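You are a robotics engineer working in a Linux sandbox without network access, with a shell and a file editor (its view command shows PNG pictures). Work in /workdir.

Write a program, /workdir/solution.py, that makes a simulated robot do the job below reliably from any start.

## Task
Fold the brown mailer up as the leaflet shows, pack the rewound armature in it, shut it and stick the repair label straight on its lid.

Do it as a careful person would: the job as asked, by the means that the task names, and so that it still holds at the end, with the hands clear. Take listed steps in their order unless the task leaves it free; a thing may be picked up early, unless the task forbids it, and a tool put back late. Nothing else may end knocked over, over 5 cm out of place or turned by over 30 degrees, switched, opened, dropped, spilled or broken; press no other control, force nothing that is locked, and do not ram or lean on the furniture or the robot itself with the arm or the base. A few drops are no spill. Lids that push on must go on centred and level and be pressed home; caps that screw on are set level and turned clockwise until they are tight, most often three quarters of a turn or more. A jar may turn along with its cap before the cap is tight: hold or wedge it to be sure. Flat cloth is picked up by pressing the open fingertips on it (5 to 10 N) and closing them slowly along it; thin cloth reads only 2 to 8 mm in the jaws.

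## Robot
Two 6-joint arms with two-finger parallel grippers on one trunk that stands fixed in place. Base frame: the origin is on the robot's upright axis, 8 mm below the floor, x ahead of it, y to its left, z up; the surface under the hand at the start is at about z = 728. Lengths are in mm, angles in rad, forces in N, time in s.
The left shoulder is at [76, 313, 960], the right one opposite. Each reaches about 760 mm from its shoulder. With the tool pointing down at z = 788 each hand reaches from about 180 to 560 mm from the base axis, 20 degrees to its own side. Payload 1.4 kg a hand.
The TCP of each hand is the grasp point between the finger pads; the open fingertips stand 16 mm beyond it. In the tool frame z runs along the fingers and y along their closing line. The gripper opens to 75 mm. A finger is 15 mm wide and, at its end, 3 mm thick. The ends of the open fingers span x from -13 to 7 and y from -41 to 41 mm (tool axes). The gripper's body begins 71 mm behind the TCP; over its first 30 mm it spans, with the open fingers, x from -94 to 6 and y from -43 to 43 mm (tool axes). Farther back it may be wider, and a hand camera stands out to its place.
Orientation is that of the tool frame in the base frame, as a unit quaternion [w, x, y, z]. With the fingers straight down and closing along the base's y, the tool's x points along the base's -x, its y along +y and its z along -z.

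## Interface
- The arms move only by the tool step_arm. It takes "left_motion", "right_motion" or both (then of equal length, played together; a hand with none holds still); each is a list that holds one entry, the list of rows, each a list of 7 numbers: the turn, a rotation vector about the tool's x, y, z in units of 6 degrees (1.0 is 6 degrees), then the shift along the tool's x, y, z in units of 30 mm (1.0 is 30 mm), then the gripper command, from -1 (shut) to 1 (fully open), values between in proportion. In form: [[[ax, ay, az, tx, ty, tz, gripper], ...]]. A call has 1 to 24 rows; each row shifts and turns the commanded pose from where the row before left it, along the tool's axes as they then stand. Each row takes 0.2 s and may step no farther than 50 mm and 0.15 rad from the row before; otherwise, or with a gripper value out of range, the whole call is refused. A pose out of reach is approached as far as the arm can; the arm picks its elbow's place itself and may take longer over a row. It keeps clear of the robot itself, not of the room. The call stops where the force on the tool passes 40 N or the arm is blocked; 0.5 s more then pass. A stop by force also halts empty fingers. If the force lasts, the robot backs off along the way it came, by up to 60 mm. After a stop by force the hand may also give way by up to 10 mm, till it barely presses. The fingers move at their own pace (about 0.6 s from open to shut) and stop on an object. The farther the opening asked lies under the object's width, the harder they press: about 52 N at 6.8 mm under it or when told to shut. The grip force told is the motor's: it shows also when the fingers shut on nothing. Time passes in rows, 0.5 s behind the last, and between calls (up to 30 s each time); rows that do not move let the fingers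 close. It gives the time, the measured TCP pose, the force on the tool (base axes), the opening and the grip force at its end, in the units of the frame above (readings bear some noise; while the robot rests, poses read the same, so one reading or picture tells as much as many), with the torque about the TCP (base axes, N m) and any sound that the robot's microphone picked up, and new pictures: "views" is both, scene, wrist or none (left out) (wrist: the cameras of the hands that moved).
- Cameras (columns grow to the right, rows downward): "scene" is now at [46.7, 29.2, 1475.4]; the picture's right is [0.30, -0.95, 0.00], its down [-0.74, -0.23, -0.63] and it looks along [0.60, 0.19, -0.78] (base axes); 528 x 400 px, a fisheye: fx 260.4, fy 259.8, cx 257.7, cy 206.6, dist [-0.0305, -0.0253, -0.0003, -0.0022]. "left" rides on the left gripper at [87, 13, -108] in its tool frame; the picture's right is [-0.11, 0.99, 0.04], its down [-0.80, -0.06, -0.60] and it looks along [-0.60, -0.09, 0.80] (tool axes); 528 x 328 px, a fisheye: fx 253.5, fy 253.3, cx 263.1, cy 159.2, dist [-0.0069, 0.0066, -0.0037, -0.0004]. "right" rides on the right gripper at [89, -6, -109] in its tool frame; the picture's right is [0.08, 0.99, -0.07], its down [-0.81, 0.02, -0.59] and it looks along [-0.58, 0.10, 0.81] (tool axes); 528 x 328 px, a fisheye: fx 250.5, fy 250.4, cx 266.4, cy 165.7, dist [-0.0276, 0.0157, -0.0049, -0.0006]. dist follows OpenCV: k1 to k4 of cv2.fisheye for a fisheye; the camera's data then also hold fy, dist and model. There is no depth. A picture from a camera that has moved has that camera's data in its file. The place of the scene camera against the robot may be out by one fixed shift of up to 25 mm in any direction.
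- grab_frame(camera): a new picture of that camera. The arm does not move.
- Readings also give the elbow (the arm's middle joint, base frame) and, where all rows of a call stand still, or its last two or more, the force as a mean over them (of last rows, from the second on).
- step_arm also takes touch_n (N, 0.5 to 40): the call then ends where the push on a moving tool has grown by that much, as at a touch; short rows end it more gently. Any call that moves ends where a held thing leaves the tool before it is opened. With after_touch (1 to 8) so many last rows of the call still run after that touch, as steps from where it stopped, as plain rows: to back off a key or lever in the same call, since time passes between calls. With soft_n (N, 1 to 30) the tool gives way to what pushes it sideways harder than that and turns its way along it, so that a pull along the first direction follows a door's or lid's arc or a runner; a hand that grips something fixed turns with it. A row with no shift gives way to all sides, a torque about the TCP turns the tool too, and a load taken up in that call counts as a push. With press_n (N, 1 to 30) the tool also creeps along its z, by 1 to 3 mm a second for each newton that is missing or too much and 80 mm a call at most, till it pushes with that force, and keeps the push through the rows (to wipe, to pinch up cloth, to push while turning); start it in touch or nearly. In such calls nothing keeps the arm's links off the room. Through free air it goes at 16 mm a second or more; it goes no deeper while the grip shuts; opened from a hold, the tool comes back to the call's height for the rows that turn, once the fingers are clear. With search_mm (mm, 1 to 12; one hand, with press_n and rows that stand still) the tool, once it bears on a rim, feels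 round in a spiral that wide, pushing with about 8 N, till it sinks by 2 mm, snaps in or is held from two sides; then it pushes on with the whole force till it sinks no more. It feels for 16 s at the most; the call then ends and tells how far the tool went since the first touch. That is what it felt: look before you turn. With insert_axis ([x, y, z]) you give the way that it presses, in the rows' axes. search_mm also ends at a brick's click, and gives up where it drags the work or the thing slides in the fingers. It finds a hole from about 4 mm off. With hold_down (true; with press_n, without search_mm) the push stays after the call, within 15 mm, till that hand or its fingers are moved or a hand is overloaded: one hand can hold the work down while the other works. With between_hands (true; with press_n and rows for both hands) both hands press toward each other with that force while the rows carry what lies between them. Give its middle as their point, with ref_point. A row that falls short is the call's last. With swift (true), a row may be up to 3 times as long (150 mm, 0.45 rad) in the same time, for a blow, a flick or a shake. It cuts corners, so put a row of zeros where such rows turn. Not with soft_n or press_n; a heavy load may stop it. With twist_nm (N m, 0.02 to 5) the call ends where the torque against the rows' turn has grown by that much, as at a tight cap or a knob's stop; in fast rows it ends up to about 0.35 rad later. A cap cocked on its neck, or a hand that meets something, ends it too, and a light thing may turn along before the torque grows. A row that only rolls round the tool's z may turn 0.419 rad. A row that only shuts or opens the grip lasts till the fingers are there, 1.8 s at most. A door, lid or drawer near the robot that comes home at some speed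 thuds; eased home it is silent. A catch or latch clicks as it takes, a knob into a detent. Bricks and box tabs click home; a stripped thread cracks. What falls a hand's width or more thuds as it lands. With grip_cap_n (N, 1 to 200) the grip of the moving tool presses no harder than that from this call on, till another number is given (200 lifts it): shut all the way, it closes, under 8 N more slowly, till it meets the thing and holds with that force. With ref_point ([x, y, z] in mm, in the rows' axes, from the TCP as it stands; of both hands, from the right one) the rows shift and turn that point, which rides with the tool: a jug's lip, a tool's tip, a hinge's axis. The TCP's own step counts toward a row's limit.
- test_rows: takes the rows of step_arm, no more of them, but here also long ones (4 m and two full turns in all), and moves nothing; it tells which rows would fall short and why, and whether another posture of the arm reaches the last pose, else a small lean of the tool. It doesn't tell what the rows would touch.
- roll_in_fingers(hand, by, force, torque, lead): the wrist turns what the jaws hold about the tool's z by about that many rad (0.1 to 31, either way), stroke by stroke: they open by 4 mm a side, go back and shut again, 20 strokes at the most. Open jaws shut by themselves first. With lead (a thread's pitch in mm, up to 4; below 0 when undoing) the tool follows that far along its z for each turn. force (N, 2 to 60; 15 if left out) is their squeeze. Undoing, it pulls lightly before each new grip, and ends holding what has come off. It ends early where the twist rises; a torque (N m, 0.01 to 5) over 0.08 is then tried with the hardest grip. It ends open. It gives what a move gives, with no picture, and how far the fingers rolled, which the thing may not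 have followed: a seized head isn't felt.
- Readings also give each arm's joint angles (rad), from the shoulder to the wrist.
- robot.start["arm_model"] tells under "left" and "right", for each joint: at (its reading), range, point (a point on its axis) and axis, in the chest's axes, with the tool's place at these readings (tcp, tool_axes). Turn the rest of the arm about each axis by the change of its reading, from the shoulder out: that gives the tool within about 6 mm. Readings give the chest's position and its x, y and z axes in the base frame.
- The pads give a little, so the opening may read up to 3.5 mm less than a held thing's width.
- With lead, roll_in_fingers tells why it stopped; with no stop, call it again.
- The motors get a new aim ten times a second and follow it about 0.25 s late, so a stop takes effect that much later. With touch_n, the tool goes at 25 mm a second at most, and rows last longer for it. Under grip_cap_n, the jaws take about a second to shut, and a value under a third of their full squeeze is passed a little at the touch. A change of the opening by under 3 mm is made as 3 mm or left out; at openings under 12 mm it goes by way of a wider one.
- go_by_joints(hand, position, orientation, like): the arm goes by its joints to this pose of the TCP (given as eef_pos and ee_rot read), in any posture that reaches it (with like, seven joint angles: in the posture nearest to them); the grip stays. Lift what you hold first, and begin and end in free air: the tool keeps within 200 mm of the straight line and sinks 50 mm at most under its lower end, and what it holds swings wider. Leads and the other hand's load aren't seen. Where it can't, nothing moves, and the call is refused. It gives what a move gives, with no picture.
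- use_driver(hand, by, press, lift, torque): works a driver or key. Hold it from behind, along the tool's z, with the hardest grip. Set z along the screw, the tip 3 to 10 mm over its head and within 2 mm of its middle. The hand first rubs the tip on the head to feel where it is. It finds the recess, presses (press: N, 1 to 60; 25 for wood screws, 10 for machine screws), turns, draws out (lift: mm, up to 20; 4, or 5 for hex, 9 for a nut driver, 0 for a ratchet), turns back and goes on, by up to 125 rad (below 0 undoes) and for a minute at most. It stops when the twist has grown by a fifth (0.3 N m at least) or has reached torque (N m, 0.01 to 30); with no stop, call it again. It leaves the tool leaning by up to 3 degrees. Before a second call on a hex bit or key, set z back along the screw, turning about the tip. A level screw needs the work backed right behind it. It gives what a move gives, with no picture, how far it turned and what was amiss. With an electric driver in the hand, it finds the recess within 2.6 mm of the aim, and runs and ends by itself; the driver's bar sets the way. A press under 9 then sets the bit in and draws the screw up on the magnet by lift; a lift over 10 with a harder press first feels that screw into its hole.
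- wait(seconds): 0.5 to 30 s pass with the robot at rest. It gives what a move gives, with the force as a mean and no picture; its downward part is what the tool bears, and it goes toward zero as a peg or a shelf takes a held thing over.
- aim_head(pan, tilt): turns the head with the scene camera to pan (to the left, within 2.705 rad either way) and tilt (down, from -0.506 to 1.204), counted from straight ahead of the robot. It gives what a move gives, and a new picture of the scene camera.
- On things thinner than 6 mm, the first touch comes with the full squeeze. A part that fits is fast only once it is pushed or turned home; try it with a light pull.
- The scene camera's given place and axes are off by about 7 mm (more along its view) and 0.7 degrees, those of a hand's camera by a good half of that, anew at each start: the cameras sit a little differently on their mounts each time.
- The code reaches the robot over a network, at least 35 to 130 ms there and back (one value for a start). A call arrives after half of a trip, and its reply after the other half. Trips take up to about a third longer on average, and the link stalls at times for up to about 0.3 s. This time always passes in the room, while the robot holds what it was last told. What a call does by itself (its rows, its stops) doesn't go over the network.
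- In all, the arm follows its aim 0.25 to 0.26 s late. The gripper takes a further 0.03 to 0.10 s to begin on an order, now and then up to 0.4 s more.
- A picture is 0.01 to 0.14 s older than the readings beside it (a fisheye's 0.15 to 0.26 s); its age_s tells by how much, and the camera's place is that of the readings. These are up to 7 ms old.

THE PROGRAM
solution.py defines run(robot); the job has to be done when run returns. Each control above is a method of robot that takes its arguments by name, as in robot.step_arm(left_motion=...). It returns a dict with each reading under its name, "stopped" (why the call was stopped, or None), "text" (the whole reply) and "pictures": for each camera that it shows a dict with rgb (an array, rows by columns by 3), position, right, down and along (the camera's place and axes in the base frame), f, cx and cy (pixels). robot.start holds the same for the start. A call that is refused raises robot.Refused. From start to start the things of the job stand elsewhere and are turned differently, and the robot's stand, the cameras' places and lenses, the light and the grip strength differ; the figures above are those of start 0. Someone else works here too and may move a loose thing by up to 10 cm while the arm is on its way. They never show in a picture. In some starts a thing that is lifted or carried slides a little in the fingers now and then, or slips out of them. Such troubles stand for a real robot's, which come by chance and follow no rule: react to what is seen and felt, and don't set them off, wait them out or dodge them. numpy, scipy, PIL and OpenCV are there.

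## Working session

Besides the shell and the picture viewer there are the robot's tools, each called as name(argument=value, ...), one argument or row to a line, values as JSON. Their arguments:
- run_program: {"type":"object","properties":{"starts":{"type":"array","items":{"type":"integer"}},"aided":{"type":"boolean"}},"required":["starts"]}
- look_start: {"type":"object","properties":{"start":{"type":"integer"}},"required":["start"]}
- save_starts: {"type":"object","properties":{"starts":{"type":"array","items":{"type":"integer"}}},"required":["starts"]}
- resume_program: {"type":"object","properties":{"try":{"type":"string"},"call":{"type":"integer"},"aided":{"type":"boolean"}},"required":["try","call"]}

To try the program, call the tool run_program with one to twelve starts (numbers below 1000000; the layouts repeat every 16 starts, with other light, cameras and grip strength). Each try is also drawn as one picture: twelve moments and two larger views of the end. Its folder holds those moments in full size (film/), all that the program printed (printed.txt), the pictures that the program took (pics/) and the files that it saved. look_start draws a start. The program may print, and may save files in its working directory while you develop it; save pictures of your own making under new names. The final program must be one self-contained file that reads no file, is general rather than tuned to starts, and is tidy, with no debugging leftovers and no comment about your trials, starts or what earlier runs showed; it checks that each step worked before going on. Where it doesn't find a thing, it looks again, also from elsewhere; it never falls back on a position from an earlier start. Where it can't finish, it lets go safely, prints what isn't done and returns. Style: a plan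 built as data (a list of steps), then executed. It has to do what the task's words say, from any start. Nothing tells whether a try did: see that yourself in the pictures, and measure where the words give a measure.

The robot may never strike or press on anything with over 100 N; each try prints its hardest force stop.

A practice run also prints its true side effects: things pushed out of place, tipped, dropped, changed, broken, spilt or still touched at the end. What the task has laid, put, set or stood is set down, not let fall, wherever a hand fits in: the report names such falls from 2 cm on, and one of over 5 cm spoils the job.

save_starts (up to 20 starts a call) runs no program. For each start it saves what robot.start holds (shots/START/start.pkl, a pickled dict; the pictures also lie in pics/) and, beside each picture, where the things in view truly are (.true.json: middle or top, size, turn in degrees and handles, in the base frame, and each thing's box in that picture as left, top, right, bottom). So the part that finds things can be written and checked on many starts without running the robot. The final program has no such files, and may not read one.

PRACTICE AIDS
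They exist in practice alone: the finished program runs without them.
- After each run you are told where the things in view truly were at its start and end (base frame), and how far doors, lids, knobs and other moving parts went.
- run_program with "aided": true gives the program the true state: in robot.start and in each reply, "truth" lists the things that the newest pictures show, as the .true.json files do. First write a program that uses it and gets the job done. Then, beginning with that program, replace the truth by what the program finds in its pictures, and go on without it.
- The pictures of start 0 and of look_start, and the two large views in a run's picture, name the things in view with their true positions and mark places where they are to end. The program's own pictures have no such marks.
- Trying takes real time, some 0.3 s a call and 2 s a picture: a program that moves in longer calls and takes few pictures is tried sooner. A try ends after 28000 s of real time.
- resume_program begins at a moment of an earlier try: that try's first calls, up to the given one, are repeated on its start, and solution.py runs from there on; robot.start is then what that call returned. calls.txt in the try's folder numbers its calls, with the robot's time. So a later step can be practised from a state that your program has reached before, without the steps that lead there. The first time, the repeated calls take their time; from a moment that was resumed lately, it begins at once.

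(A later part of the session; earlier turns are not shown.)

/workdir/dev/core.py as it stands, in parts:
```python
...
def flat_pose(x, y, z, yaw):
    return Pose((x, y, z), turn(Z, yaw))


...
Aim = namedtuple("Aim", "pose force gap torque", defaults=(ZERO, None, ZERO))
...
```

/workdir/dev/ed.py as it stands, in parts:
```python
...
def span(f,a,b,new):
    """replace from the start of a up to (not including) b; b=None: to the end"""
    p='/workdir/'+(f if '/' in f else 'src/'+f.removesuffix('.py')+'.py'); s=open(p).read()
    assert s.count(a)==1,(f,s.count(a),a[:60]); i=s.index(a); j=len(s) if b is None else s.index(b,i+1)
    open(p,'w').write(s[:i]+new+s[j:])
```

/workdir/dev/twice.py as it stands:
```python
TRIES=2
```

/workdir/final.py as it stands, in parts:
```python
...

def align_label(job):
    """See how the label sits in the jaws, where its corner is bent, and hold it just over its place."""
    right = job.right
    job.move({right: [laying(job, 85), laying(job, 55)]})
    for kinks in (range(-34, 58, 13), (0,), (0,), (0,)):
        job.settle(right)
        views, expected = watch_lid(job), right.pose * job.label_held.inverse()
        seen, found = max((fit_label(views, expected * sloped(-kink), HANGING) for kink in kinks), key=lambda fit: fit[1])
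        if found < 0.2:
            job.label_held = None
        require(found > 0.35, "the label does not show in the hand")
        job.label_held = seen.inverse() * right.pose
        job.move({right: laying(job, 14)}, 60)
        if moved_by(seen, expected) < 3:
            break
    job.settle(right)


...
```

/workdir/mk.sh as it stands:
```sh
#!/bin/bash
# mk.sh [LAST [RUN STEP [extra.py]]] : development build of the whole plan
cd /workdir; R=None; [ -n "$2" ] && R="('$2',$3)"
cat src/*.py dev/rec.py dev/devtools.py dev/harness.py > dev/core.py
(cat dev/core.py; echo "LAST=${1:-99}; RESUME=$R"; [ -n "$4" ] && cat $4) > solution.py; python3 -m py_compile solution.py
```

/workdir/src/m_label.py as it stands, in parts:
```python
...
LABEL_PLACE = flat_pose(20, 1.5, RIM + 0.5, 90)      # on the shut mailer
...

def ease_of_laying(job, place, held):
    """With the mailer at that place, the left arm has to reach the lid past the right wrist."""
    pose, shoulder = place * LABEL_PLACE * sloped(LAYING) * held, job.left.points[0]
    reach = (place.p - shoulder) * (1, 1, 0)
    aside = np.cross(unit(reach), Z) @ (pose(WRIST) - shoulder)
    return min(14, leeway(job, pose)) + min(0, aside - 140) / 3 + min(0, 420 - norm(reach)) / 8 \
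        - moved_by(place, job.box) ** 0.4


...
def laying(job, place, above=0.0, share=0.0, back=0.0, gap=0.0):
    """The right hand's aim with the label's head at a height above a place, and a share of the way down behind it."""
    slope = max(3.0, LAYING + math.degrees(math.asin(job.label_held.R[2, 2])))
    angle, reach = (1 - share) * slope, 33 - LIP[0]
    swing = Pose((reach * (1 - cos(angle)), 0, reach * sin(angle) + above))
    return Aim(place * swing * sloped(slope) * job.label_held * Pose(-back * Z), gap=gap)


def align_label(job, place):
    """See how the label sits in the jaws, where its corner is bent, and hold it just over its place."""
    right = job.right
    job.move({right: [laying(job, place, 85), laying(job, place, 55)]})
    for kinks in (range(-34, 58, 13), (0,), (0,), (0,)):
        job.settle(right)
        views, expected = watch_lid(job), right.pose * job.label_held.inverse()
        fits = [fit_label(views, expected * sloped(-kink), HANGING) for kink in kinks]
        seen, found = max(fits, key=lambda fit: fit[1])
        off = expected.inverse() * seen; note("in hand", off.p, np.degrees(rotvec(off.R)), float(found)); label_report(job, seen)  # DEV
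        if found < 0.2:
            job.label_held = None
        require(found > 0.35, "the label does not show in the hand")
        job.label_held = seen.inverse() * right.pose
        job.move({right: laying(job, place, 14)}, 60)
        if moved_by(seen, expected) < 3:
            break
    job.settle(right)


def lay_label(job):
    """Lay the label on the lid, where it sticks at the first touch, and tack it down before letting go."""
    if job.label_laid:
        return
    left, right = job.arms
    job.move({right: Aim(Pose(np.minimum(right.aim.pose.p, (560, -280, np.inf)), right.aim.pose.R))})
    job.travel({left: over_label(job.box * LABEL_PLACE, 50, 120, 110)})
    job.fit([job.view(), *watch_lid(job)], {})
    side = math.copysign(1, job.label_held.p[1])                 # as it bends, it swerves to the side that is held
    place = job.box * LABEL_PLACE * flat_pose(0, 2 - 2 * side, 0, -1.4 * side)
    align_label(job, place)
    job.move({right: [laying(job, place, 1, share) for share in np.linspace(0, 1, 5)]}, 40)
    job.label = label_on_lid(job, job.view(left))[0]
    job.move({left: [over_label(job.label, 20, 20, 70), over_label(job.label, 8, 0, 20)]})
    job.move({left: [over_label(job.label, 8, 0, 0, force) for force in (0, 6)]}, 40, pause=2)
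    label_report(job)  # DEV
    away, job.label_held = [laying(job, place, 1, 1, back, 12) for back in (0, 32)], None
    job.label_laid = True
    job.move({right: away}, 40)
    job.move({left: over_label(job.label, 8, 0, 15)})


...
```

```bash
cd /workdir && cat > tmp/e.py <<'EOF'
import sys; sys.path.insert(0,'dev'); from ed import *
span('m_label','    side = math.copysign(1, job.label_held.p[1])','    align_label(job, place)','')
sub('m_label','laying(job, place, ','laying(job, ',0)
sub('m_label','align_label(job, place)','align_label(job)',0)
sub('m_label','''    return Aim(place * swing''','''    jaw = job.label_held.R[:, 1]                                 # a label that sags to one side swerves as it bends
    swerve = 0.015 * slope * math.degrees(math.atan(jaw[1] / jaw[2]))
    place = job.box * LABEL_PLACE * flat_pose(1.5, 3, 0, -np.clip(swerve, -2.5, 2.5))
    return Aim(place * swing''')
EOF
python3 tmp/e.py; ./mk.sh 99 "" "" dev/twice.py; cat src/i_walls.py
```

```text
# ---------------------------------------------------------------- the front and back walls

LEFT, RIGHT = -1, 1
MIDWAY = 25.0                                        # the x at which the long walls are worked
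STANDING = {"front": (55, 110), "back": (55, 110)}


class End:
    """One end of the mailer, with the arm on that side. Work is written for the right end and mirrored for the left."""

    def __init__(self, job, side):
        self.job, self.side = job, side
        self.arm = job.right if side == RIGHT else job.left

    def at(self, point, axes, force=ZERO, gap=None, torque=ZERO):
        """An aim that is given in the mailer's frame."""
        box, mirror = self.job.box, vec(self.side, 1, 1)
        pose = Pose(mirror * point, mirror[:, None] * axes * (1, self.side, 1))
        return Aim(box * pose, box.R @ (mirror * force), gap, box.R @ (self.side * mirror * torque))

    def tips(self, offset=ZERO):
        return self.job.box.inverse()(self.arm.pose(offset)) * (self.side, 1, 1)


def press_down(job, arm, at, x, y, axes, force):
    job.move({arm: [at((x, y, 90), axes, gap=0), at((x, y, 20), axes)]})
    job.move({arm: [at((x, y, 4), axes), at((x, y, 4), axes, -force * Z)]}, 30)


def push_against(job, arm, aims, holder, hold, share, speed):
    """Move arm through aims while the holder takes up a share of their sideways force."""
    job.move({arm: aims, holder: [hold._replace(force=hold.force - share * aim.force * (1, 1, 0)) for aim in aims]}, speed)


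def swung(name, angle):
    return hinge((*PANELS[name].point, CARD / 2), PANELS[name].axis, angle)


def tipped(angle):
    """The floor, tipped up about the back crease."""
    return swung("back", -angle)


def lift_front_edge(job, force, height):
    """One finger presses on the front edge, toward the back crease, and carries it up; it then stays off the bench."""
    (left, right), end, gap = job.arms, End(job, RIGHT), 20.0
    edge = FRONT_Y - WALL

    def finger(point, push=ZERO, lean=10.0):
        axes = hand(0, 0, lean)
        return end.at(point + axes[:, 1] * gap / 2, axes, push, gap)

    job.move({right: [finger(vec(MIDWAY, edge - 8, z)) for z in (40, 12)]})
    job.move({right: [finger(vec(MIDWAY, edge - 8, 0)), finger(vec(MIDWAY, edge - 8, 0), -3 * Z),
                      finger(vec(MIDWAY, edge, 0), 3 * (Y - Z))]}, 30)
    hold = left.aim
    push_against(job, right, [finger(vec(MIDWAY, edge + 2, 0), force * Y - 3 * Z)], left, hold, 0.45, 150)
    met = end.tips(-gap / 2 * Y)[1]
    require(abs(met - edge) < 14, "the finger missed the front edge")
    arc = [finger(tipped(angle)((MIDWAY, met, 0)), tipped(angle).R @ (force * Y + 2 * Z), 10 + max(0, angle - 30) / 4)
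           for angle in np.linspace(0, height, 10)]
    push_against(job, right, arc, left, hold, 0.45, 80)
    job.move({right: [finger(tipped(share * height)((MIDWAY, met - off, 0)))
                      for share, off in ((0.8, 0), (0.6, 6), (0.5, 30))], left: hold}, 100)
    peek(job, "free")  # DEV


def holding_front(job, floor, wall, force=ZERO, torque=0.0, gap=0.0):
    """The right hand's aim on the front wall, at that angle to the tipped floor; force acts at the crease."""
    frame = tipped(floor) * swung("front", wall)
    tips = frame((MIDWAY, FRONT_Y - WALL + 35, CARD / 2))
    lever = frame((MIDWAY, FRONT_Y, CARD / 2)) - tips
    return End(job, RIGHT).at(tips, frame.R @ hand(0, 0, 90), force, gap, np.cross(lever, force) - torque * X)


PINNING = hand(0, 0, -35)


def pin_floor(job):
    """The left hand holds the floor down, which the lid's weight would tip up."""
    at = End(job, RIGHT).at
    job.move({job.left: at((MIDWAY, 120, 160), PINNING)})
    press_down(job, job.left, at, MIDWAY, 25, PINNING, 15)


def raise_front(job):
    """Get a finger under the front wall, grip it, and break the back and front creases."""
    (left, right), at, slant = job.arms, End(job, RIGHT).at, hand(0, 0, -45)
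    job.travel({right: at((MIDWAY, -130, 110), hand(0), gap=75), left: at((MIDWAY, 70, 120), slant, gap=0)})
    press_down(job, left, at, MIDWAY, 70, slant, 16)
    job.look([right], {})
    lift_front_edge(job, 11, 36)

    def scoop(floor, depth, gap, force=ZERO, z=0.0):
        axes = hand(0, 0, 55)
        point = tipped(floor)((MIDWAY, FRONT_Y - WALL + depth, z)) + axes[:, 1] * gap / 2
        return at(point, axes, tipped(floor).R @ force, gap)

    job.move({right: [scoop(0, -25, 50, z=40), scoop(0, -15, 50, z=10)]})
    bench = 2.5 + job.touch_down({right: scoop(0, -15, 50, z=2.5)})[right]
    job.move({right: scoop(0, -15, 50, z=bench + 4)})
    job.settle(right, within=1.5)
    job.move({right: scoop(0, 9, 50, z=bench + 4)}, 60)
    note("bench", bench, job.box.inverse()(right.pose.p - right.aim.pose.p + job.box.p))  # DEV
    job.move({right: [scoop(8, 15, 45, (0, 2, 1.5)), scoop(20, 25, 30, (0, 1.5, 2)), scoop(35, 35, 14, (0, 0.5, 1))]}, 60)
    job.move({right: holding_front(job, 35, 0)}, grip_cap_n=25)
    job.grip(right, 25)
    require(holds_card(right), "the front wall was missed")
    job.move({right: [holding_front(job, floor, 0, tipped(floor).R @ Z * lift)
                      for floor, lift in ((50, 1), (65, 1.4), (50, 0.5), (40, 0))]}, 100)
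    job.move({left: [at((MIDWAY, y, z), slant) for y, z in ((70, 4), (90, 130), (270, 150))]})
    job.move({right: [holding_front(job, 40 - wall, wall, -down * Z, torque)
                      for wall, down, torque in ((10, 3, 200), (20, 5, 300), (30, 5, 200), (40, 5, 100))]}, 80)
    job.move({right: [holding_front(job, 0, wall, -7 * Z, 2 * wall) for wall in (60, 75, 90, 100)]}, 100)
    job.move({right: [holding_front(job, 0, wall, -4 * Z, 4 * (wall - 48)) for wall in (80, 60, 48)]}, 100)
    pin_floor(job)
    job.move({right: holding_front(job, 0, 48, gap=25)}, 100, grip_cap_n=200)
    job.move({right: Aim(right.aim.pose * Pose(-50 * Z))})
    job.folds.update(front=47, back=21)


def holds_card(arm):
    return 0.8 < arm.gap < 7


def inspect_sideways(job, ranges):
    at = End(job, RIGHT).at
    job.move({job.right: at((-20, -190, 130), hand(20, 0, 25), gap=75),
              job.left: at((-30, 215, 150), hand(-35, 10, -25), gap=75)}, 200)
    job.look(job.arms, ranges)


def crease_walls(job):
    """Fold both long walls far beyond upright and hold them there, so that they spring back to about upright."""
    (left, right), at = job.arms, End(job, RIGHT).at
    from_front, from_behind = hand(0, 0, 58), hand(0, 0, -50)

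    def on_front(angle, radius, moment):
        frame = swung("front", angle)
        return at(frame((MIDWAY, FRONT_Y - radius, -2.5)), from_front, frame.R @ Z * moment / radius, 0)

    def on_back(angle, radius, moment):
        frame = swung("back", angle)
        return at(frame((MIDWAY, BACK_Y + radius, -2.5)), from_behind, frame.R @ Z * moment / radius, 0)

    job.move({right: at((MIDWAY, -135, 60), from_front, gap=0)})
    front = job.folds["front"]
    job.move({right: [on_front(front - 22, 78, 0), on_front(front - 13, 48, 0)]})
    push_against(job, right, [on_front(*stage) for stage in (
        (50, 48, 0), (70, 48, 80), (90, 48, 170), (105, 48, 210), (120, 45, 240), (135, 42, 270), (143, 40, 350),
        (148, 38, 420))], left, left.aim, 0.4, 80)
    job.move({right: right.aim._replace(force=job.box.R @ vec(0, 3.5, -11))})
    under = 0.4 * (END_Y - BACK_Y) * sin(job.folds["back"])
    job.move({left: [at((MIDWAY, 25, 4), PINNING), at((MIDWAY, 70, 90), PINNING),
                     *(at((MIDWAY, y, z), from_behind) for y, z in ((265, 140), (265, under), (215, under)))]})
    peek(job, "under")  # DEV
    push_against(job, left, [on_back(*stage) for stage in (
        (22, 180, 0), (40, 175, 80), (55, 150, 110), (65, 90, 130), (75, 50, 150), (90, 50, 180), (105, 50, 210),
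        (120, 50, 240), (130, 48, 250), (137, 46, 270))], right, right.aim, 0.6, 100)

    def bearing_down(angle, down, forward):
        return on_back(angle, 44, 0)._replace(force=job.box.R @ vec(0, -forward, -down))

    job.move({left: bearing_down(136, 6, 2.5)})
    peek(job, "both")  # DEV
    stop = on_front(90, 9, 0)._replace(force=job.box.R @ Y * 2.5)
    job.move({right: [*(on_front(*stage) for stage in ((135, 38, 150), (110, 25, 50), (90, 12, 0))), stop]}, 80)
    job.move({left: [bearing_down(142, 9, 3.3), bearing_down(147, 12, 3.8), bearing_down(150, 14, 4)]}, 40)
    job.robot.wait(seconds=12)
    peek(job, "down")  # DEV
    job.move({left: [on_back(*stage) for stage in ((135, 44, 150), (110, 48, 50), (90, 50, 0), (55, 60, 0))],
              right: [on_front(90, 9, 0), on_front(90, 9, 0), on_front(30, 25, 0), on_front(15, 90, 0)]}, 80)
    job.move({left: at((MIDWAY, 170, 60), from_behind)})
    job.folds.update(front=85, back=85)
    inspect_sideways(job, {"front": (30, 110), "back": (15, 110)})
    require(min(job.folds["front"], job.folds["back"]) > 68, "a wall did not stay up")


def slide_mailer(job, goal):
    """Take the mailer by its standing front wall and slide it to goal."""
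    left = job.left
    held = swung("front", job.folds["front"] - 90) * Pose((-30, FRONT_Y, 40), hand(0, 15))
    job.park(job.right)
    job.move({left: [Aim(job.box * Pose((-40, -15, 170), hand(0, 15))), Aim(job.box * held * Pose(-40 * Z), gap=36)]})
    job.settle(left, within=1.5)
    job.move({left: Aim(job.box * held)}, 80)
    job.grip(left, 25)
    require(holds_card(left), "the front wall was missed")
    job.move({left: [Aim(job.box.toward(goal, share) * held, -Z) for share in np.linspace(0, 1, 6)]}, 100)
    job.box = goal
    job.move({left: Aim(goal * held, gap=30)}, 100, grip_cap_n=200)
    job.move({left: Aim(goal * held * Pose(-80 * Z))})


def turn_to_face(job):
    job.move({job.left: [End(job, RIGHT).at((-30, y, 235), hand(0, 15, roll)) for y, roll in ((180, -20), (0, -10))]})
    slide_mailer(job, job.facing)
```

```bash
cd /workdir && ls && cat fin.sh mk.sh && wc -l src/*.py
```

```text
__pycache__
build.sh
cal
dev
exp
fin.sh
final.py
last.sh
mk.sh
pics
runs
shots
solution.py
src
start0
sum.sh
tmp
#!/bin/bash
# fin.sh : the final, self-contained build
cd /workdir; cat src/*.py | grep -v '# DEV$' > solution.py; python3 -m py_compile solution.py; cp solution.py final.py
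echo "$(wc -l < solution.py) lines, $(awk 'length>120' solution.py | wc -l) too long; $(md5sum < solution.py)"; python3 -m pyflakes solution.py 2>/dev/null
#!/bin/bash
# mk.sh [LAST [RUN STEP [extra.py]]] : development build of the whole plan
cd /workdir; R=None; [ -n "$2" ] && R="('$2',$3)"
cat src/*.py dev/rec.py dev/devtools.py dev/harness.py > dev/core.py
(cat dev/core.py; echo "LAST=${1:-99}; RESUME=$R"; [ -n "$4" ] && cat $4) > solution.py; python3 -m py_compile solution.py
   111 src/a_base.py
   257 src/b_arm.py
    81 src/c_mailer.py
   188 src/d_vision.py
   107 src/e_track.py
   108 src/f_things.py
   174 src/g_job.py
   159 src/h_place.py
   199 src/i_walls.py
   183 src/j_sides.py
   137 src/k_pack.py
   173 src/l_lid.py
   257 src/m_label.py
    53 src/z_plan.py
  2187 total
```

```bash
cd /workdir && cat src/i_walls.py src/z_plan.py
```

```text
# ---------------------------------------------------------------- the front and back walls

LEFT, RIGHT = -1, 1
MIDWAY = 25.0                                        # the x at which the long walls are worked
STANDING = {"front": (55, 110), "back": (55, 110)}


class End:
    """One end of the mailer, with the arm on that side. Work is written for the right end and mirrored for the left."""

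    def __init__(self, job, side):
        self.job, self.side = job, side
        self.arm = job.right if side == RIGHT else job.left

    def at(self, point, axes, force=ZERO, gap=None, torque=ZERO):
        """An aim that is given in the mailer's frame."""
        box, mirror = self.job.box, vec(self.side, 1, 1)
        pose = Pose(mirror * point, mirror[:, None] * axes * (1, self.side, 1))
        return Aim(box * pose, box.R @ (mirror * force), gap, box.R @ (self.side * mirror * torque))

    def tips(self, offset=ZERO):
        return self.job.box.inverse()(self.arm.pose(offset)) * (self.side, 1, 1)


def press_down(job, arm, at, x, y, axes, force):
    job.move({arm: [at((x, y, 90), axes, gap=0), at((x, y, 20), axes)]})
    job.move({arm: [at((x, y, 4), axes), at((x, y, 4), axes, -force * Z)]}, 30)


def push_against(job, arm, aims, holder, hold, share, speed):
    """Move arm through aims while the holder takes up a share of their sideways force."""
    job.move({arm: aims, holder: [hold._replace(force=hold.force - share * aim.force * (1, 1, 0)) for aim in aims]}, speed)


def swung(name, angle):
    return hinge((*PANELS[name].point, CARD / 2), PANELS[name].axis, angle)


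def tipped(angle):
    """The floor, tipped up about the back crease."""
    return swung("back", -angle)


def lift_front_edge(job, force, height):
    """One finger presses on the front edge, toward the back crease, and carries it up; it then stays off the bench."""
    (left, right), end, gap = job.arms, End(job, RIGHT), 20.0
    edge = FRONT_Y - WALL

    def finger(point, push=ZERO, lean=10.0):
        axes = hand(0, 0, lean)
        return end.at(point + axes[:, 1] * gap / 2, axes, push, gap)

    job.move({right: [finger(vec(MIDWAY, edge - 8, z)) for z in (40, 12)]})
    job.move({right: [finger(vec(MIDWAY, edge - 8, 0)), finger(vec(MIDWAY, edge - 8, 0), -3 * Z),
                      finger(vec(MIDWAY, edge, 0), 3 * (Y - Z))]}, 30)
    hold = left.aim
    push_against(job, right, [finger(vec(MIDWAY, edge + 2, 0), force * Y - 3 * Z)], left, hold, 0.45, 150)
    met = end.tips(-gap / 2 * Y)[1]
    require(abs(met - edge) < 14, "the finger missed the front edge")
    arc = [finger(tipped(angle)((MIDWAY, met, 0)), tipped(angle).R @ (force * Y + 2 * Z), 10 + max(0, angle - 30) / 4)
           for angle in np.linspace(0, height, 10)]
    push_against(job, right, arc, left, hold, 0.45, 80)
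    job.move({right: [finger(tipped(share * height)((MIDWAY, met - off, 0)))
                      for share, off in ((0.8, 0), (0.6, 6), (0.5, 30))], left: hold}, 100)
    peek(job, "free")  # DEV


def holding_front(job, floor, wall, force=ZERO, torque=0.0, gap=0.0):
    """The right hand's aim on the front wall, at that angle to the tipped floor; force acts at the crease."""
    frame = tipped(floor) * swung("front", wall)
    tips = frame((MIDWAY, FRONT_Y - WALL + 35, CARD / 2))
    lever = frame((MIDWAY, FRONT_Y, CARD / 2)) - tips
    return End(job, RIGHT).at(tips, frame.R @ hand(0, 0, 90), force, gap, np.cross(lever, force) - torque * X)


PINNING = hand(0, 0, -35)


def pin_floor(job):
    """The left hand holds the floor down, which the lid's weight would tip up."""
    at = End(job, RIGHT).at
    job.move({job.left: at((MIDWAY, 120, 160), PINNING)})
    press_down(job, job.left, at, MIDWAY, 25, PINNING, 15)


def raise_front(job):
    """Get a finger under the front wall, grip it, and break the back and front creases."""
    (left, right), at, slant = job.arms, End(job, RIGHT).at, hand(0, 0, -45)
    job.travel({right: at((MIDWAY, -130, 110), hand(0), gap=75), left: at((MIDWAY, 70, 120), slant, gap=0)})
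    press_down(job, left, at, MIDWAY, 70, slant, 16)
    job.look([right], {})
    lift_front_edge(job, 11, 36)

    def scoop(floor, depth, gap, force=ZERO, z=0.0):
        axes = hand(0, 0, 55)
        point = tipped(floor)((MIDWAY, FRONT_Y - WALL + depth, z)) + axes[:, 1] * gap / 2
        return at(point, axes, tipped(floor).R @ force, gap)

    job.move({right: [scoop(0, -25, 50, z=40), scoop(0, -15, 50, z=10)]})
    bench = 2.5 + job.touch_down({right: scoop(0, -15, 50, z=2.5)})[right]
    job.move({right: scoop(0, -15, 50, z=bench + 4)})
    job.settle(right, within=1.5)
    job.move({right: scoop(0, 9, 50, z=bench + 4)}, 60)
    note("bench", bench, job.box.inverse()(right.pose.p - right.aim.pose.p + job.box.p))  # DEV
    job.move({right: [scoop(8, 15, 45, (0, 2, 1.5)), scoop(20, 25, 30, (0, 1.5, 2)), scoop(35, 35, 14, (0, 0.5, 1))]}, 60)
    job.move({right: holding_front(job, 35, 0)}, grip_cap_n=25)
    job.grip(right, 25)
    require(holds_card(right), "the front wall was missed")
    job.move({right: [holding_front(job, floor, 0, tipped(floor).R @ Z * lift)
                      for floor, lift in ((50, 1), (65, 1.4), (50, 0.5), (40, 0))]}, 100)
    job.move({left: [at((MIDWAY, y, z), slant) for y, z in ((70, 4), (90, 130), (270, 150))]})
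    job.move({right: [holding_front(job, 40 - wall, wall, -down * Z, torque)
                      for wall, down, torque in ((10, 3, 200), (20, 5, 300), (30, 5, 200), (40, 5, 100))]}, 80)
    job.move({right: [holding_front(job, 0, wall, -7 * Z, 2 * wall) for wall in (60, 75, 90, 100)]}, 100)
    job.move({right: [holding_front(job, 0, wall, -4 * Z, 4 * (wall - 48)) for wall in (80, 60, 48)]}, 100)
    pin_floor(job)
    job.move({right: holding_front(job, 0, 48, gap=25)}, 100, grip_cap_n=200)
    job.move({right: Aim(right.aim.pose * Pose(-50 * Z))})
    job.folds.update(front=47, back=21)


def holds_card(arm):
    return 0.8 < arm.gap < 7


def inspect_sideways(job, ranges):
    at = End(job, RIGHT).at
    job.move({job.right: at((-20, -190, 130), hand(20, 0, 25), gap=75),
              job.left: at((-30, 215, 150), hand(-35, 10, -25), gap=75)}, 200)
    job.look(job.arms, ranges)


def crease_walls(job):
    """Fold both long walls far beyond upright and hold them there, so that they spring back to about upright."""
    (left, right), at = job.arms, End(job, RIGHT).at
    from_front, from_behind = hand(0, 0, 58), hand(0, 0, -50)

    def on_front(angle, radius, moment):
        frame = swung("front", angle)
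        return at(frame((MIDWAY, FRONT_Y - radius, -2.5)), from_front, frame.R @ Z * moment / radius, 0)

    def on_back(angle, radius, moment):
        frame = swung("back", angle)
        return at(frame((MIDWAY, BACK_Y + radius, -2.5)), from_behind, frame.R @ Z * moment / radius, 0)

    job.move({right: at((MIDWAY, -135, 60), from_front, gap=0)})
    front = job.folds["front"]
    job.move({right: [on_front(front - 22, 78, 0), on_front(front - 13, 48, 0)]})
    push_against(job, right, [on_front(*stage) for stage in (
        (50, 48, 0), (70, 48, 80), (90, 48, 170), (105, 48, 210), (120, 45, 240), (135, 42, 270), (143, 40, 350),
        (148, 38, 420))], left, left.aim, 0.4, 80)
    job.move({right: right.aim._replace(force=job.box.R @ vec(0, 3.5, -11))})
    under = 0.4 * (END_Y - BACK_Y) * sin(job.folds["back"])
    job.move({left: [at((MIDWAY, 25, 4), PINNING), at((MIDWAY, 70, 90), PINNING),
                     *(at((MIDWAY, y, z), from_behind) for y, z in ((265, 140), (265, under), (215, under)))]})
    peek(job, "under")  # DEV
    push_against(job, left, [on_back(*stage) for stage in (
        (22, 180, 0), (40, 175, 80), (55, 150, 110), (65, 90, 130), (75, 50, 150), (90, 50, 180), (105, 50, 210),
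        (120, 50, 240), (130, 48, 250), (137, 46, 270))], right, right.aim, 0.6, 100)

    def bearing_down(angle, down, forward):
        return on_back(angle, 44, 0)._replace(force=job.box.R @ vec(0, -forward, -down))

    job.move({left: bearing_down(136, 6, 2.5)})
    peek(job, "both")  # DEV
    stop = on_front(90, 9, 0)._replace(force=job.box.R @ Y * 2.5)
    job.move({right: [*(on_front(*stage) for stage in ((135, 38, 150), (110, 25, 50), (90, 12, 0))), stop]}, 80)
    job.move({left: [bearing_down(142, 9, 3.3), bearing_down(147, 12, 3.8), bearing_down(150, 14, 4)]}, 40)
    job.robot.wait(seconds=12)
    peek(job, "down")  # DEV
    job.move({left: [on_back(*stage) for stage in ((135, 44, 150), (110, 48, 50), (90, 50, 0), (55, 60, 0))],
              right: [on_front(90, 9, 0), on_front(90, 9, 0), on_front(30, 25, 0), on_front(15, 90, 0)]}, 80)
    job.move({left: at((MIDWAY, 170, 60), from_behind)})
    job.folds.update(front=85, back=85)
    inspect_sideways(job, {"front": (30, 110), "back": (15, 110)})
    require(min(job.folds["front"], job.folds["back"]) > 68, "a wall did not stay up")


def slide_mailer(job, goal):
    """Take the mailer by its standing front wall and slide it to goal."""
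    left = job.left
    held = swung("front", job.folds["front"] - 90) * Pose((-30, FRONT_Y, 40), hand(0, 15))
    job.park(job.right)
    job.move({left: [Aim(job.box * Pose((-40, -15, 170), hand(0, 15))), Aim(job.box * held * Pose(-40 * Z), gap=36)]})
    job.settle(left, within=1.5)
    job.move({left: Aim(job.box * held)}, 80)
    job.grip(left, 25)
    require(holds_card(left), "the front wall was missed")
    job.move({left: [Aim(job.box.toward(goal, share) * held, -Z) for share in np.linspace(0, 1, 6)]}, 100)
    job.box = goal
    job.move({left: Aim(goal * held, gap=30)}, 100, grip_cap_n=200)
    job.move({left: Aim(goal * held * Pose(-80 * Z))})


def turn_to_face(job):
    job.move({job.left: [End(job, RIGHT).at((-30, y, 235), hand(0, 15, roll)) for y, roll in ((180, -20), (0, -10))]})
    slide_mailer(job, job.facing)


# ---------------------------------------------------------------- the plan

# A step raises Trouble where its check fails. It is then tried again, beginning that many steps back.
Step = namedtuple("Step", "what action arguments back", defaults=((), 0))
TRIES = 3

PLAN = [
    Step("find the things", wake),
    Step("learn where the hands are", learn_roughly),
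    Step("make room", clear_way),
    Step("lay the blank sideways", turn_sideways),
    Step("learn exactly where the hands and the blank are", learn_exactly),
    Step("raise the front wall", raise_front),
    Step("crease the front and back walls", crease_walls),
    Step("turn the mailer to face the robot", turn_to_face),
    Step("fold the left ears in", fold_ears, (LEFT,)),
    Step("fold the right ears in", fold_ears, (RIGHT,)),
    Step("roll the right side wall over its ears", roll_side, (RIGHT,)),
    Step("roll the left side wall over its ears", roll_side, (LEFT,)),
    Step("pack the armature", pack),
    Step("fold the lid's left wing", fold_wing, (LEFT,)),
    Step("fold the lid's right wing", fold_wing, (RIGHT,)),
    Step("fold the tuck flap", fold_tuck),
    Step("shut the lid", shut_lid),
    Step("take the label", take_label),
    Step("lay the label on the lid", lay_label, back=1),
    Step("press the label on", press_label),
]


def perform(job, step):
    """Carry a step out; tells whether it worked."""
    try:
        step.action(job, *step.arguments)
    except (Trouble, job.robot.Refused) as trouble:
        print(f"{step.what}: {trouble}")
        job.let_go()
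        return False
    return True


def run(robot):
    job, failures, k = Job(robot), [], 0
    while k < len(PLAN):
        if perform(job, PLAN[k]):
            k += 1
            continue
        failures.append(k)
        if failures.count(k) == TRIES:
            print("Not done:", "; ".join(step.what for step in PLAN[k:]))
            return
        k -= PLAN[k].back
    print("The armature is packed, and the mailer is shut and labelled.")
```

```bash
cd /workdir && ./mk.sh 99 "" "" dev/twice.py; cat src/g_job.py; cat dev/twice.py
```

```text
# ---------------------------------------------------------------- what the robot knows, and how it looks

CAMERAS = ("scene", "left", "right")
NEAREST = 190.0                                      # nearer than this, the robot's plate hides the bench
CLEAR = 120.0                                        # above the bench, over all that lies or stands on it

# Places from which to search: the left hand's (the right one's is mirrored), and the head's pan and tilt.
LOOKOUTS = [((260, 440, 1000), 0.0, 1.05), ((290, 290, 1000), 0.0, 1.05), ((380, 440, 960), 0.0, 0.9)]

# Heading, pitch and roll of the right hand (the left one's are mirrored), and its distance from the blank.
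FEW_SHOTS = [(0, 0, 10, 170), (45, 30, 0, 150), (95, 15, -10, 130), (0, 10, 40, 150)]
MANY_SHOTS = [(0, 0, 0, 130), (0, -10, 20, 100), (-35, 0, 35, 130), (0, 0, 55, 170), (0, 25, 45, 160), (0, 30, 0, 110),
              (45, 45, 0, 140), (45, 0, 0, 95), (95, 10, -30, 115), (95, 25, 0, 105), (95, 55, 0, 165),
              (130, 20, -35, 130)]


def require(condition, complaint):
    if not condition:
        raise Trouble(complaint)


def reaching(arm, point, axes):
    """The axes for a hand at point, leant outward if that is far off and inward if it is near the plate."""
    out = (point - 240 * axes[:, 2] - arm.points[0]) * (1, 1, 0)
    return turn(np.cross(out, Z), max(0, norm(out) - 440) / 4.2) @ turn(Y, np.clip((260 - point[0]) / 3, 0, 25)) @ axes


class Job(Rig):
    """The robot and its knowledge of the things."""

    def __init__(self, robot):
        super().__init__(robot)
        self.level = robot.start["chest position"][2] - 240.0      # a guess until the hands' cameras have seen it
        self.head = Pose()                                         # from the scene camera's told pose to its true one
        self.bench_tints = None                                    # the bench's tints against grey
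        self.bench_seen = {name: [] for name in CAMERAS}           # and as each camera has shown them
        self.card_seen = {name: [0.36] for name in CAMERAS}        # the card's warmth as each camera has shown it
        self.box = self.armature = self.label = self.bench = None
        self.sideways = self.facing = None                         # the two poses at which the mailer is worked
        self.label_held = None                                     # the hand's pose on the label that it holds
        self.label_laid = False
        self.folds = {}
        self.lid_bent = 0.0                                        # how far the lid's crease has been bent yet
        self.within_reach = (cells_near(self.left.points[0], 690) | cells_near(self.right.points[0], 690)) \
            & (GRID[..., 0] > NEAREST)

    def view(self, arm=None):
        """A new picture by that arm's camera, or else by the scene camera."""
        name = arm.name if arm else "scene"
        view = View(self.robot.grab_frame(camera=name)["pictures"][name])
        self.bench_seen[name].append(view.bench_tints()[:2])
        bench = np.median(self.bench_seen[name], axis=0)
        if arm:
            view.pose = mounted(arm.pose, arm.reading.inverse() * view.told, arm.errors["camera"])
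            view.fingers = arm.fingers()
        else:
            view.pose = self.head * view.told
            view.links = self.left.links() + self.right.links()
            self.bench_tints = bench - view.foot_tints()[:2]       # the robot's grey plate shows at its foot
        view.balance(bench - self.bench_tints, self.bench_tints)
        if self.box and not self.folds:
            warm = view.sample(view.project(self.box([0.6 * BLANK_POINTS[::8]])), view.tints[0])
            self.card_seen[name].extend(warm[warm > 0.12])
        view.brown = np.median(self.card_seen[name])
        return view

    def raised(self, aim):
        return Aim(Pose(np.maximum(aim.pose.p, (-np.inf, -np.inf, self.level + CLEAR)), aim.pose.R), ZERO, aim.gap)

    def travel(self, aims):
        """Take arms to their aims by a way that is clear of the things on the bench."""
        self.move({arm: [self.raised(arm.aim), self.raised(aim), aim] for arm, aim in aims.items()}, 220)

    def swing(self, arm, aim):
        """Rise, and go to an aim that is far round from the last one, with all joints turning evenly."""
        first, last, start = arm.aim_q, arm.solve_afresh(aim.pose)[0], self.raised(arm.aim)
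        way = [Pose(start.pose.toward(aim.pose, share).p, arm.true_pose(first + share * (last - first)).R)
               for share in np.linspace(0.125, 0.875, 7)]
        self.move({arm: [start, *map(Aim, way), aim]}, 200)

    def touch_down(self, aims, force=2.5):
        """Lower arms onto the bench at their aims; gives for each how far above its aim it came to rest."""
        self.move({arm: aim._replace(force=-force * Z) for arm, aim in aims.items()}, 30)
        return {arm: float(np.clip(arm.pose.p[2] - aim.pose.p[2], -8, 8)) for arm, aim in aims.items()}

    def parked(self, arm):
        gap = 0 if arm is self.right and self.label_held else 75
        return Aim(Pose((330, arm.side * 330, self.level + 175), hand(-arm.side * 15)), gap=gap)

    def park(self, *arms):
        self.travel({arm: self.parked(arm) for arm in arms})

    def let_go(self):
        """Ease off, open the fingers and draw both hands back; one may have to wait for the other."""
        for back in (80, 30, 0):
            for arm in self.arms:
                if norm(arm.pose.p - self.parked(arm).pose.p) < 20:
                    continue
                gap = min(75.0, arm.gap + 20) if arm.gap > 1 else 0.0
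                with suppress(Trouble, self.robot.Refused):
                    self.move({arm: [Aim(arm.pose), Aim(arm.pose, gap=gap), Aim(arm.pose * Pose(-back * Z))]},
                              80, grip_cap_n=200)
                    self.swing(arm, self.parked(arm))

    def search(self, *looks):
        """A view from above that shows all these things, and their poses."""
        for (x, y, z), pan, tilt in LOOKOUTS:
            self.travel({arm: Aim(Pose((x, arm.side * y, z), hand(-arm.side * 30)), gap=75) for arm in self.arms})
            self.take(self.robot.aim_head(pan=pan, tilt=tilt))
            view = self.view()
            found = [spot(view, look, self.level, self.within_reach) for look in looks]
            note("search", [round(float(score), 2) for _, score in found])  # DEV
            if all(score > look.least for (_, score), look in zip(found, looks)):
                return view, *(pose for pose, _ in found)
        raise Trouble("a thing was not found on the bench")

    def survey(self):
        """Find the flat blank, the armature, the label and the free room on the bench."""
        view, self.box, self.armature, self.label = self.search(BLANK_LOOK, ARMATURE_LOOK, LABEL_LOOK)
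        self.box = fit_mailer([view], self.box, {}, {})[0]
        self.bench = Bench(view, self.box, self.armature, self.label)

    def find_blank(self):
        view = self.view()
        box, score = spot(view, BLANK_LOOK, self.level, cells_near(self.box.p, 250))
        require(score > 0.2, "the blank was lost from sight")
        self.box = fit_mailer([view], box, {}, {})[0]
        return view

    def look(self, arms, ranges):
        self.fit([self.view(arm) for arm in (None, *arms)], ranges)

    def fit(self, views, ranges):
        """Learn the mailer's pose, and the angles of the creases in ranges."""
        roughly = fit_mailer(views, self.box, self.folds, {}, reach=120)[0]
        start = roughly if moved_by(roughly, self.box) > 14 else self.box
        self.box, self.folds = fit_mailer(views, start, self.folds, ranges)
        report(self, " look")  # DEV

    def calibrate(self, looks):
        """Look at the flat blank from several sides, to learn where it and the hands truly are."""
        self.find_blank()
        shots, before = [], self.box
        target = before((0, 20, 0))
        target[0] = np.clip(400, target[0] - 50, target[0] + 90)
        for arm in self.arms:
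            for heading, pitch, roll, distance in looks:
                pose = Pose(target, hand(-arm.side * heading, pitch, -arm.side * roll)) * Pose(-distance * Z)
                self.move({arm: Aim(pose, gap=75)}, 200, pause=2)
                view = self.view(arm)
                box, score = spot(view, BLANK_LOOK, self.level, cells_near(before.p, 80), before.yaw + vec(-5, 0, 5))
                shots.append(Shot(arm, arm.q, arm.reading.inverse() * view.told, view, sight_blank(view, box)))
            self.park(arm)
        view = self.find_blank()
        require(moved_by(before, self.box) < 8, "the blank was moved")
        box, errors, _ = fit_errors(self.arms, [shot for shot in shots if shot.sighting.found > 0.3], self.box)
        shots = [sighted_again(shot, box, errors[shot.arm]) for shot in shots]
        shots = [shot for shot in shots if shot.sighting.found > 0.15]
        require(all(sum(shot.arm is arm for shot in shots) > 0.6 * len(looks) for arm in self.arms),
                "the blank was not seen well")
        box, errors, misfit = fit_errors(self.arms, shots, self.box)
        note("calib", len(shots), misfit)  # DEV
        require(misfit < 4, "the views of the blank do not agree")
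        self.head = box * sight_blank(view, self.box, (0.01, 0.01, 0.01, 12, 12, 12)).pose * view.told.inverse()
        self.box, self.level = box, box.p[2]
        for arm in self.arms:
            arm.set_errors(errors[arm])


def moved_by(a, b):
    """How far the ends of the mailer are apart in two poses."""
    return norm(a.p - b.p) + 2 * abs(wrap(a.yaw - b.yaw))


TRIES=2
```

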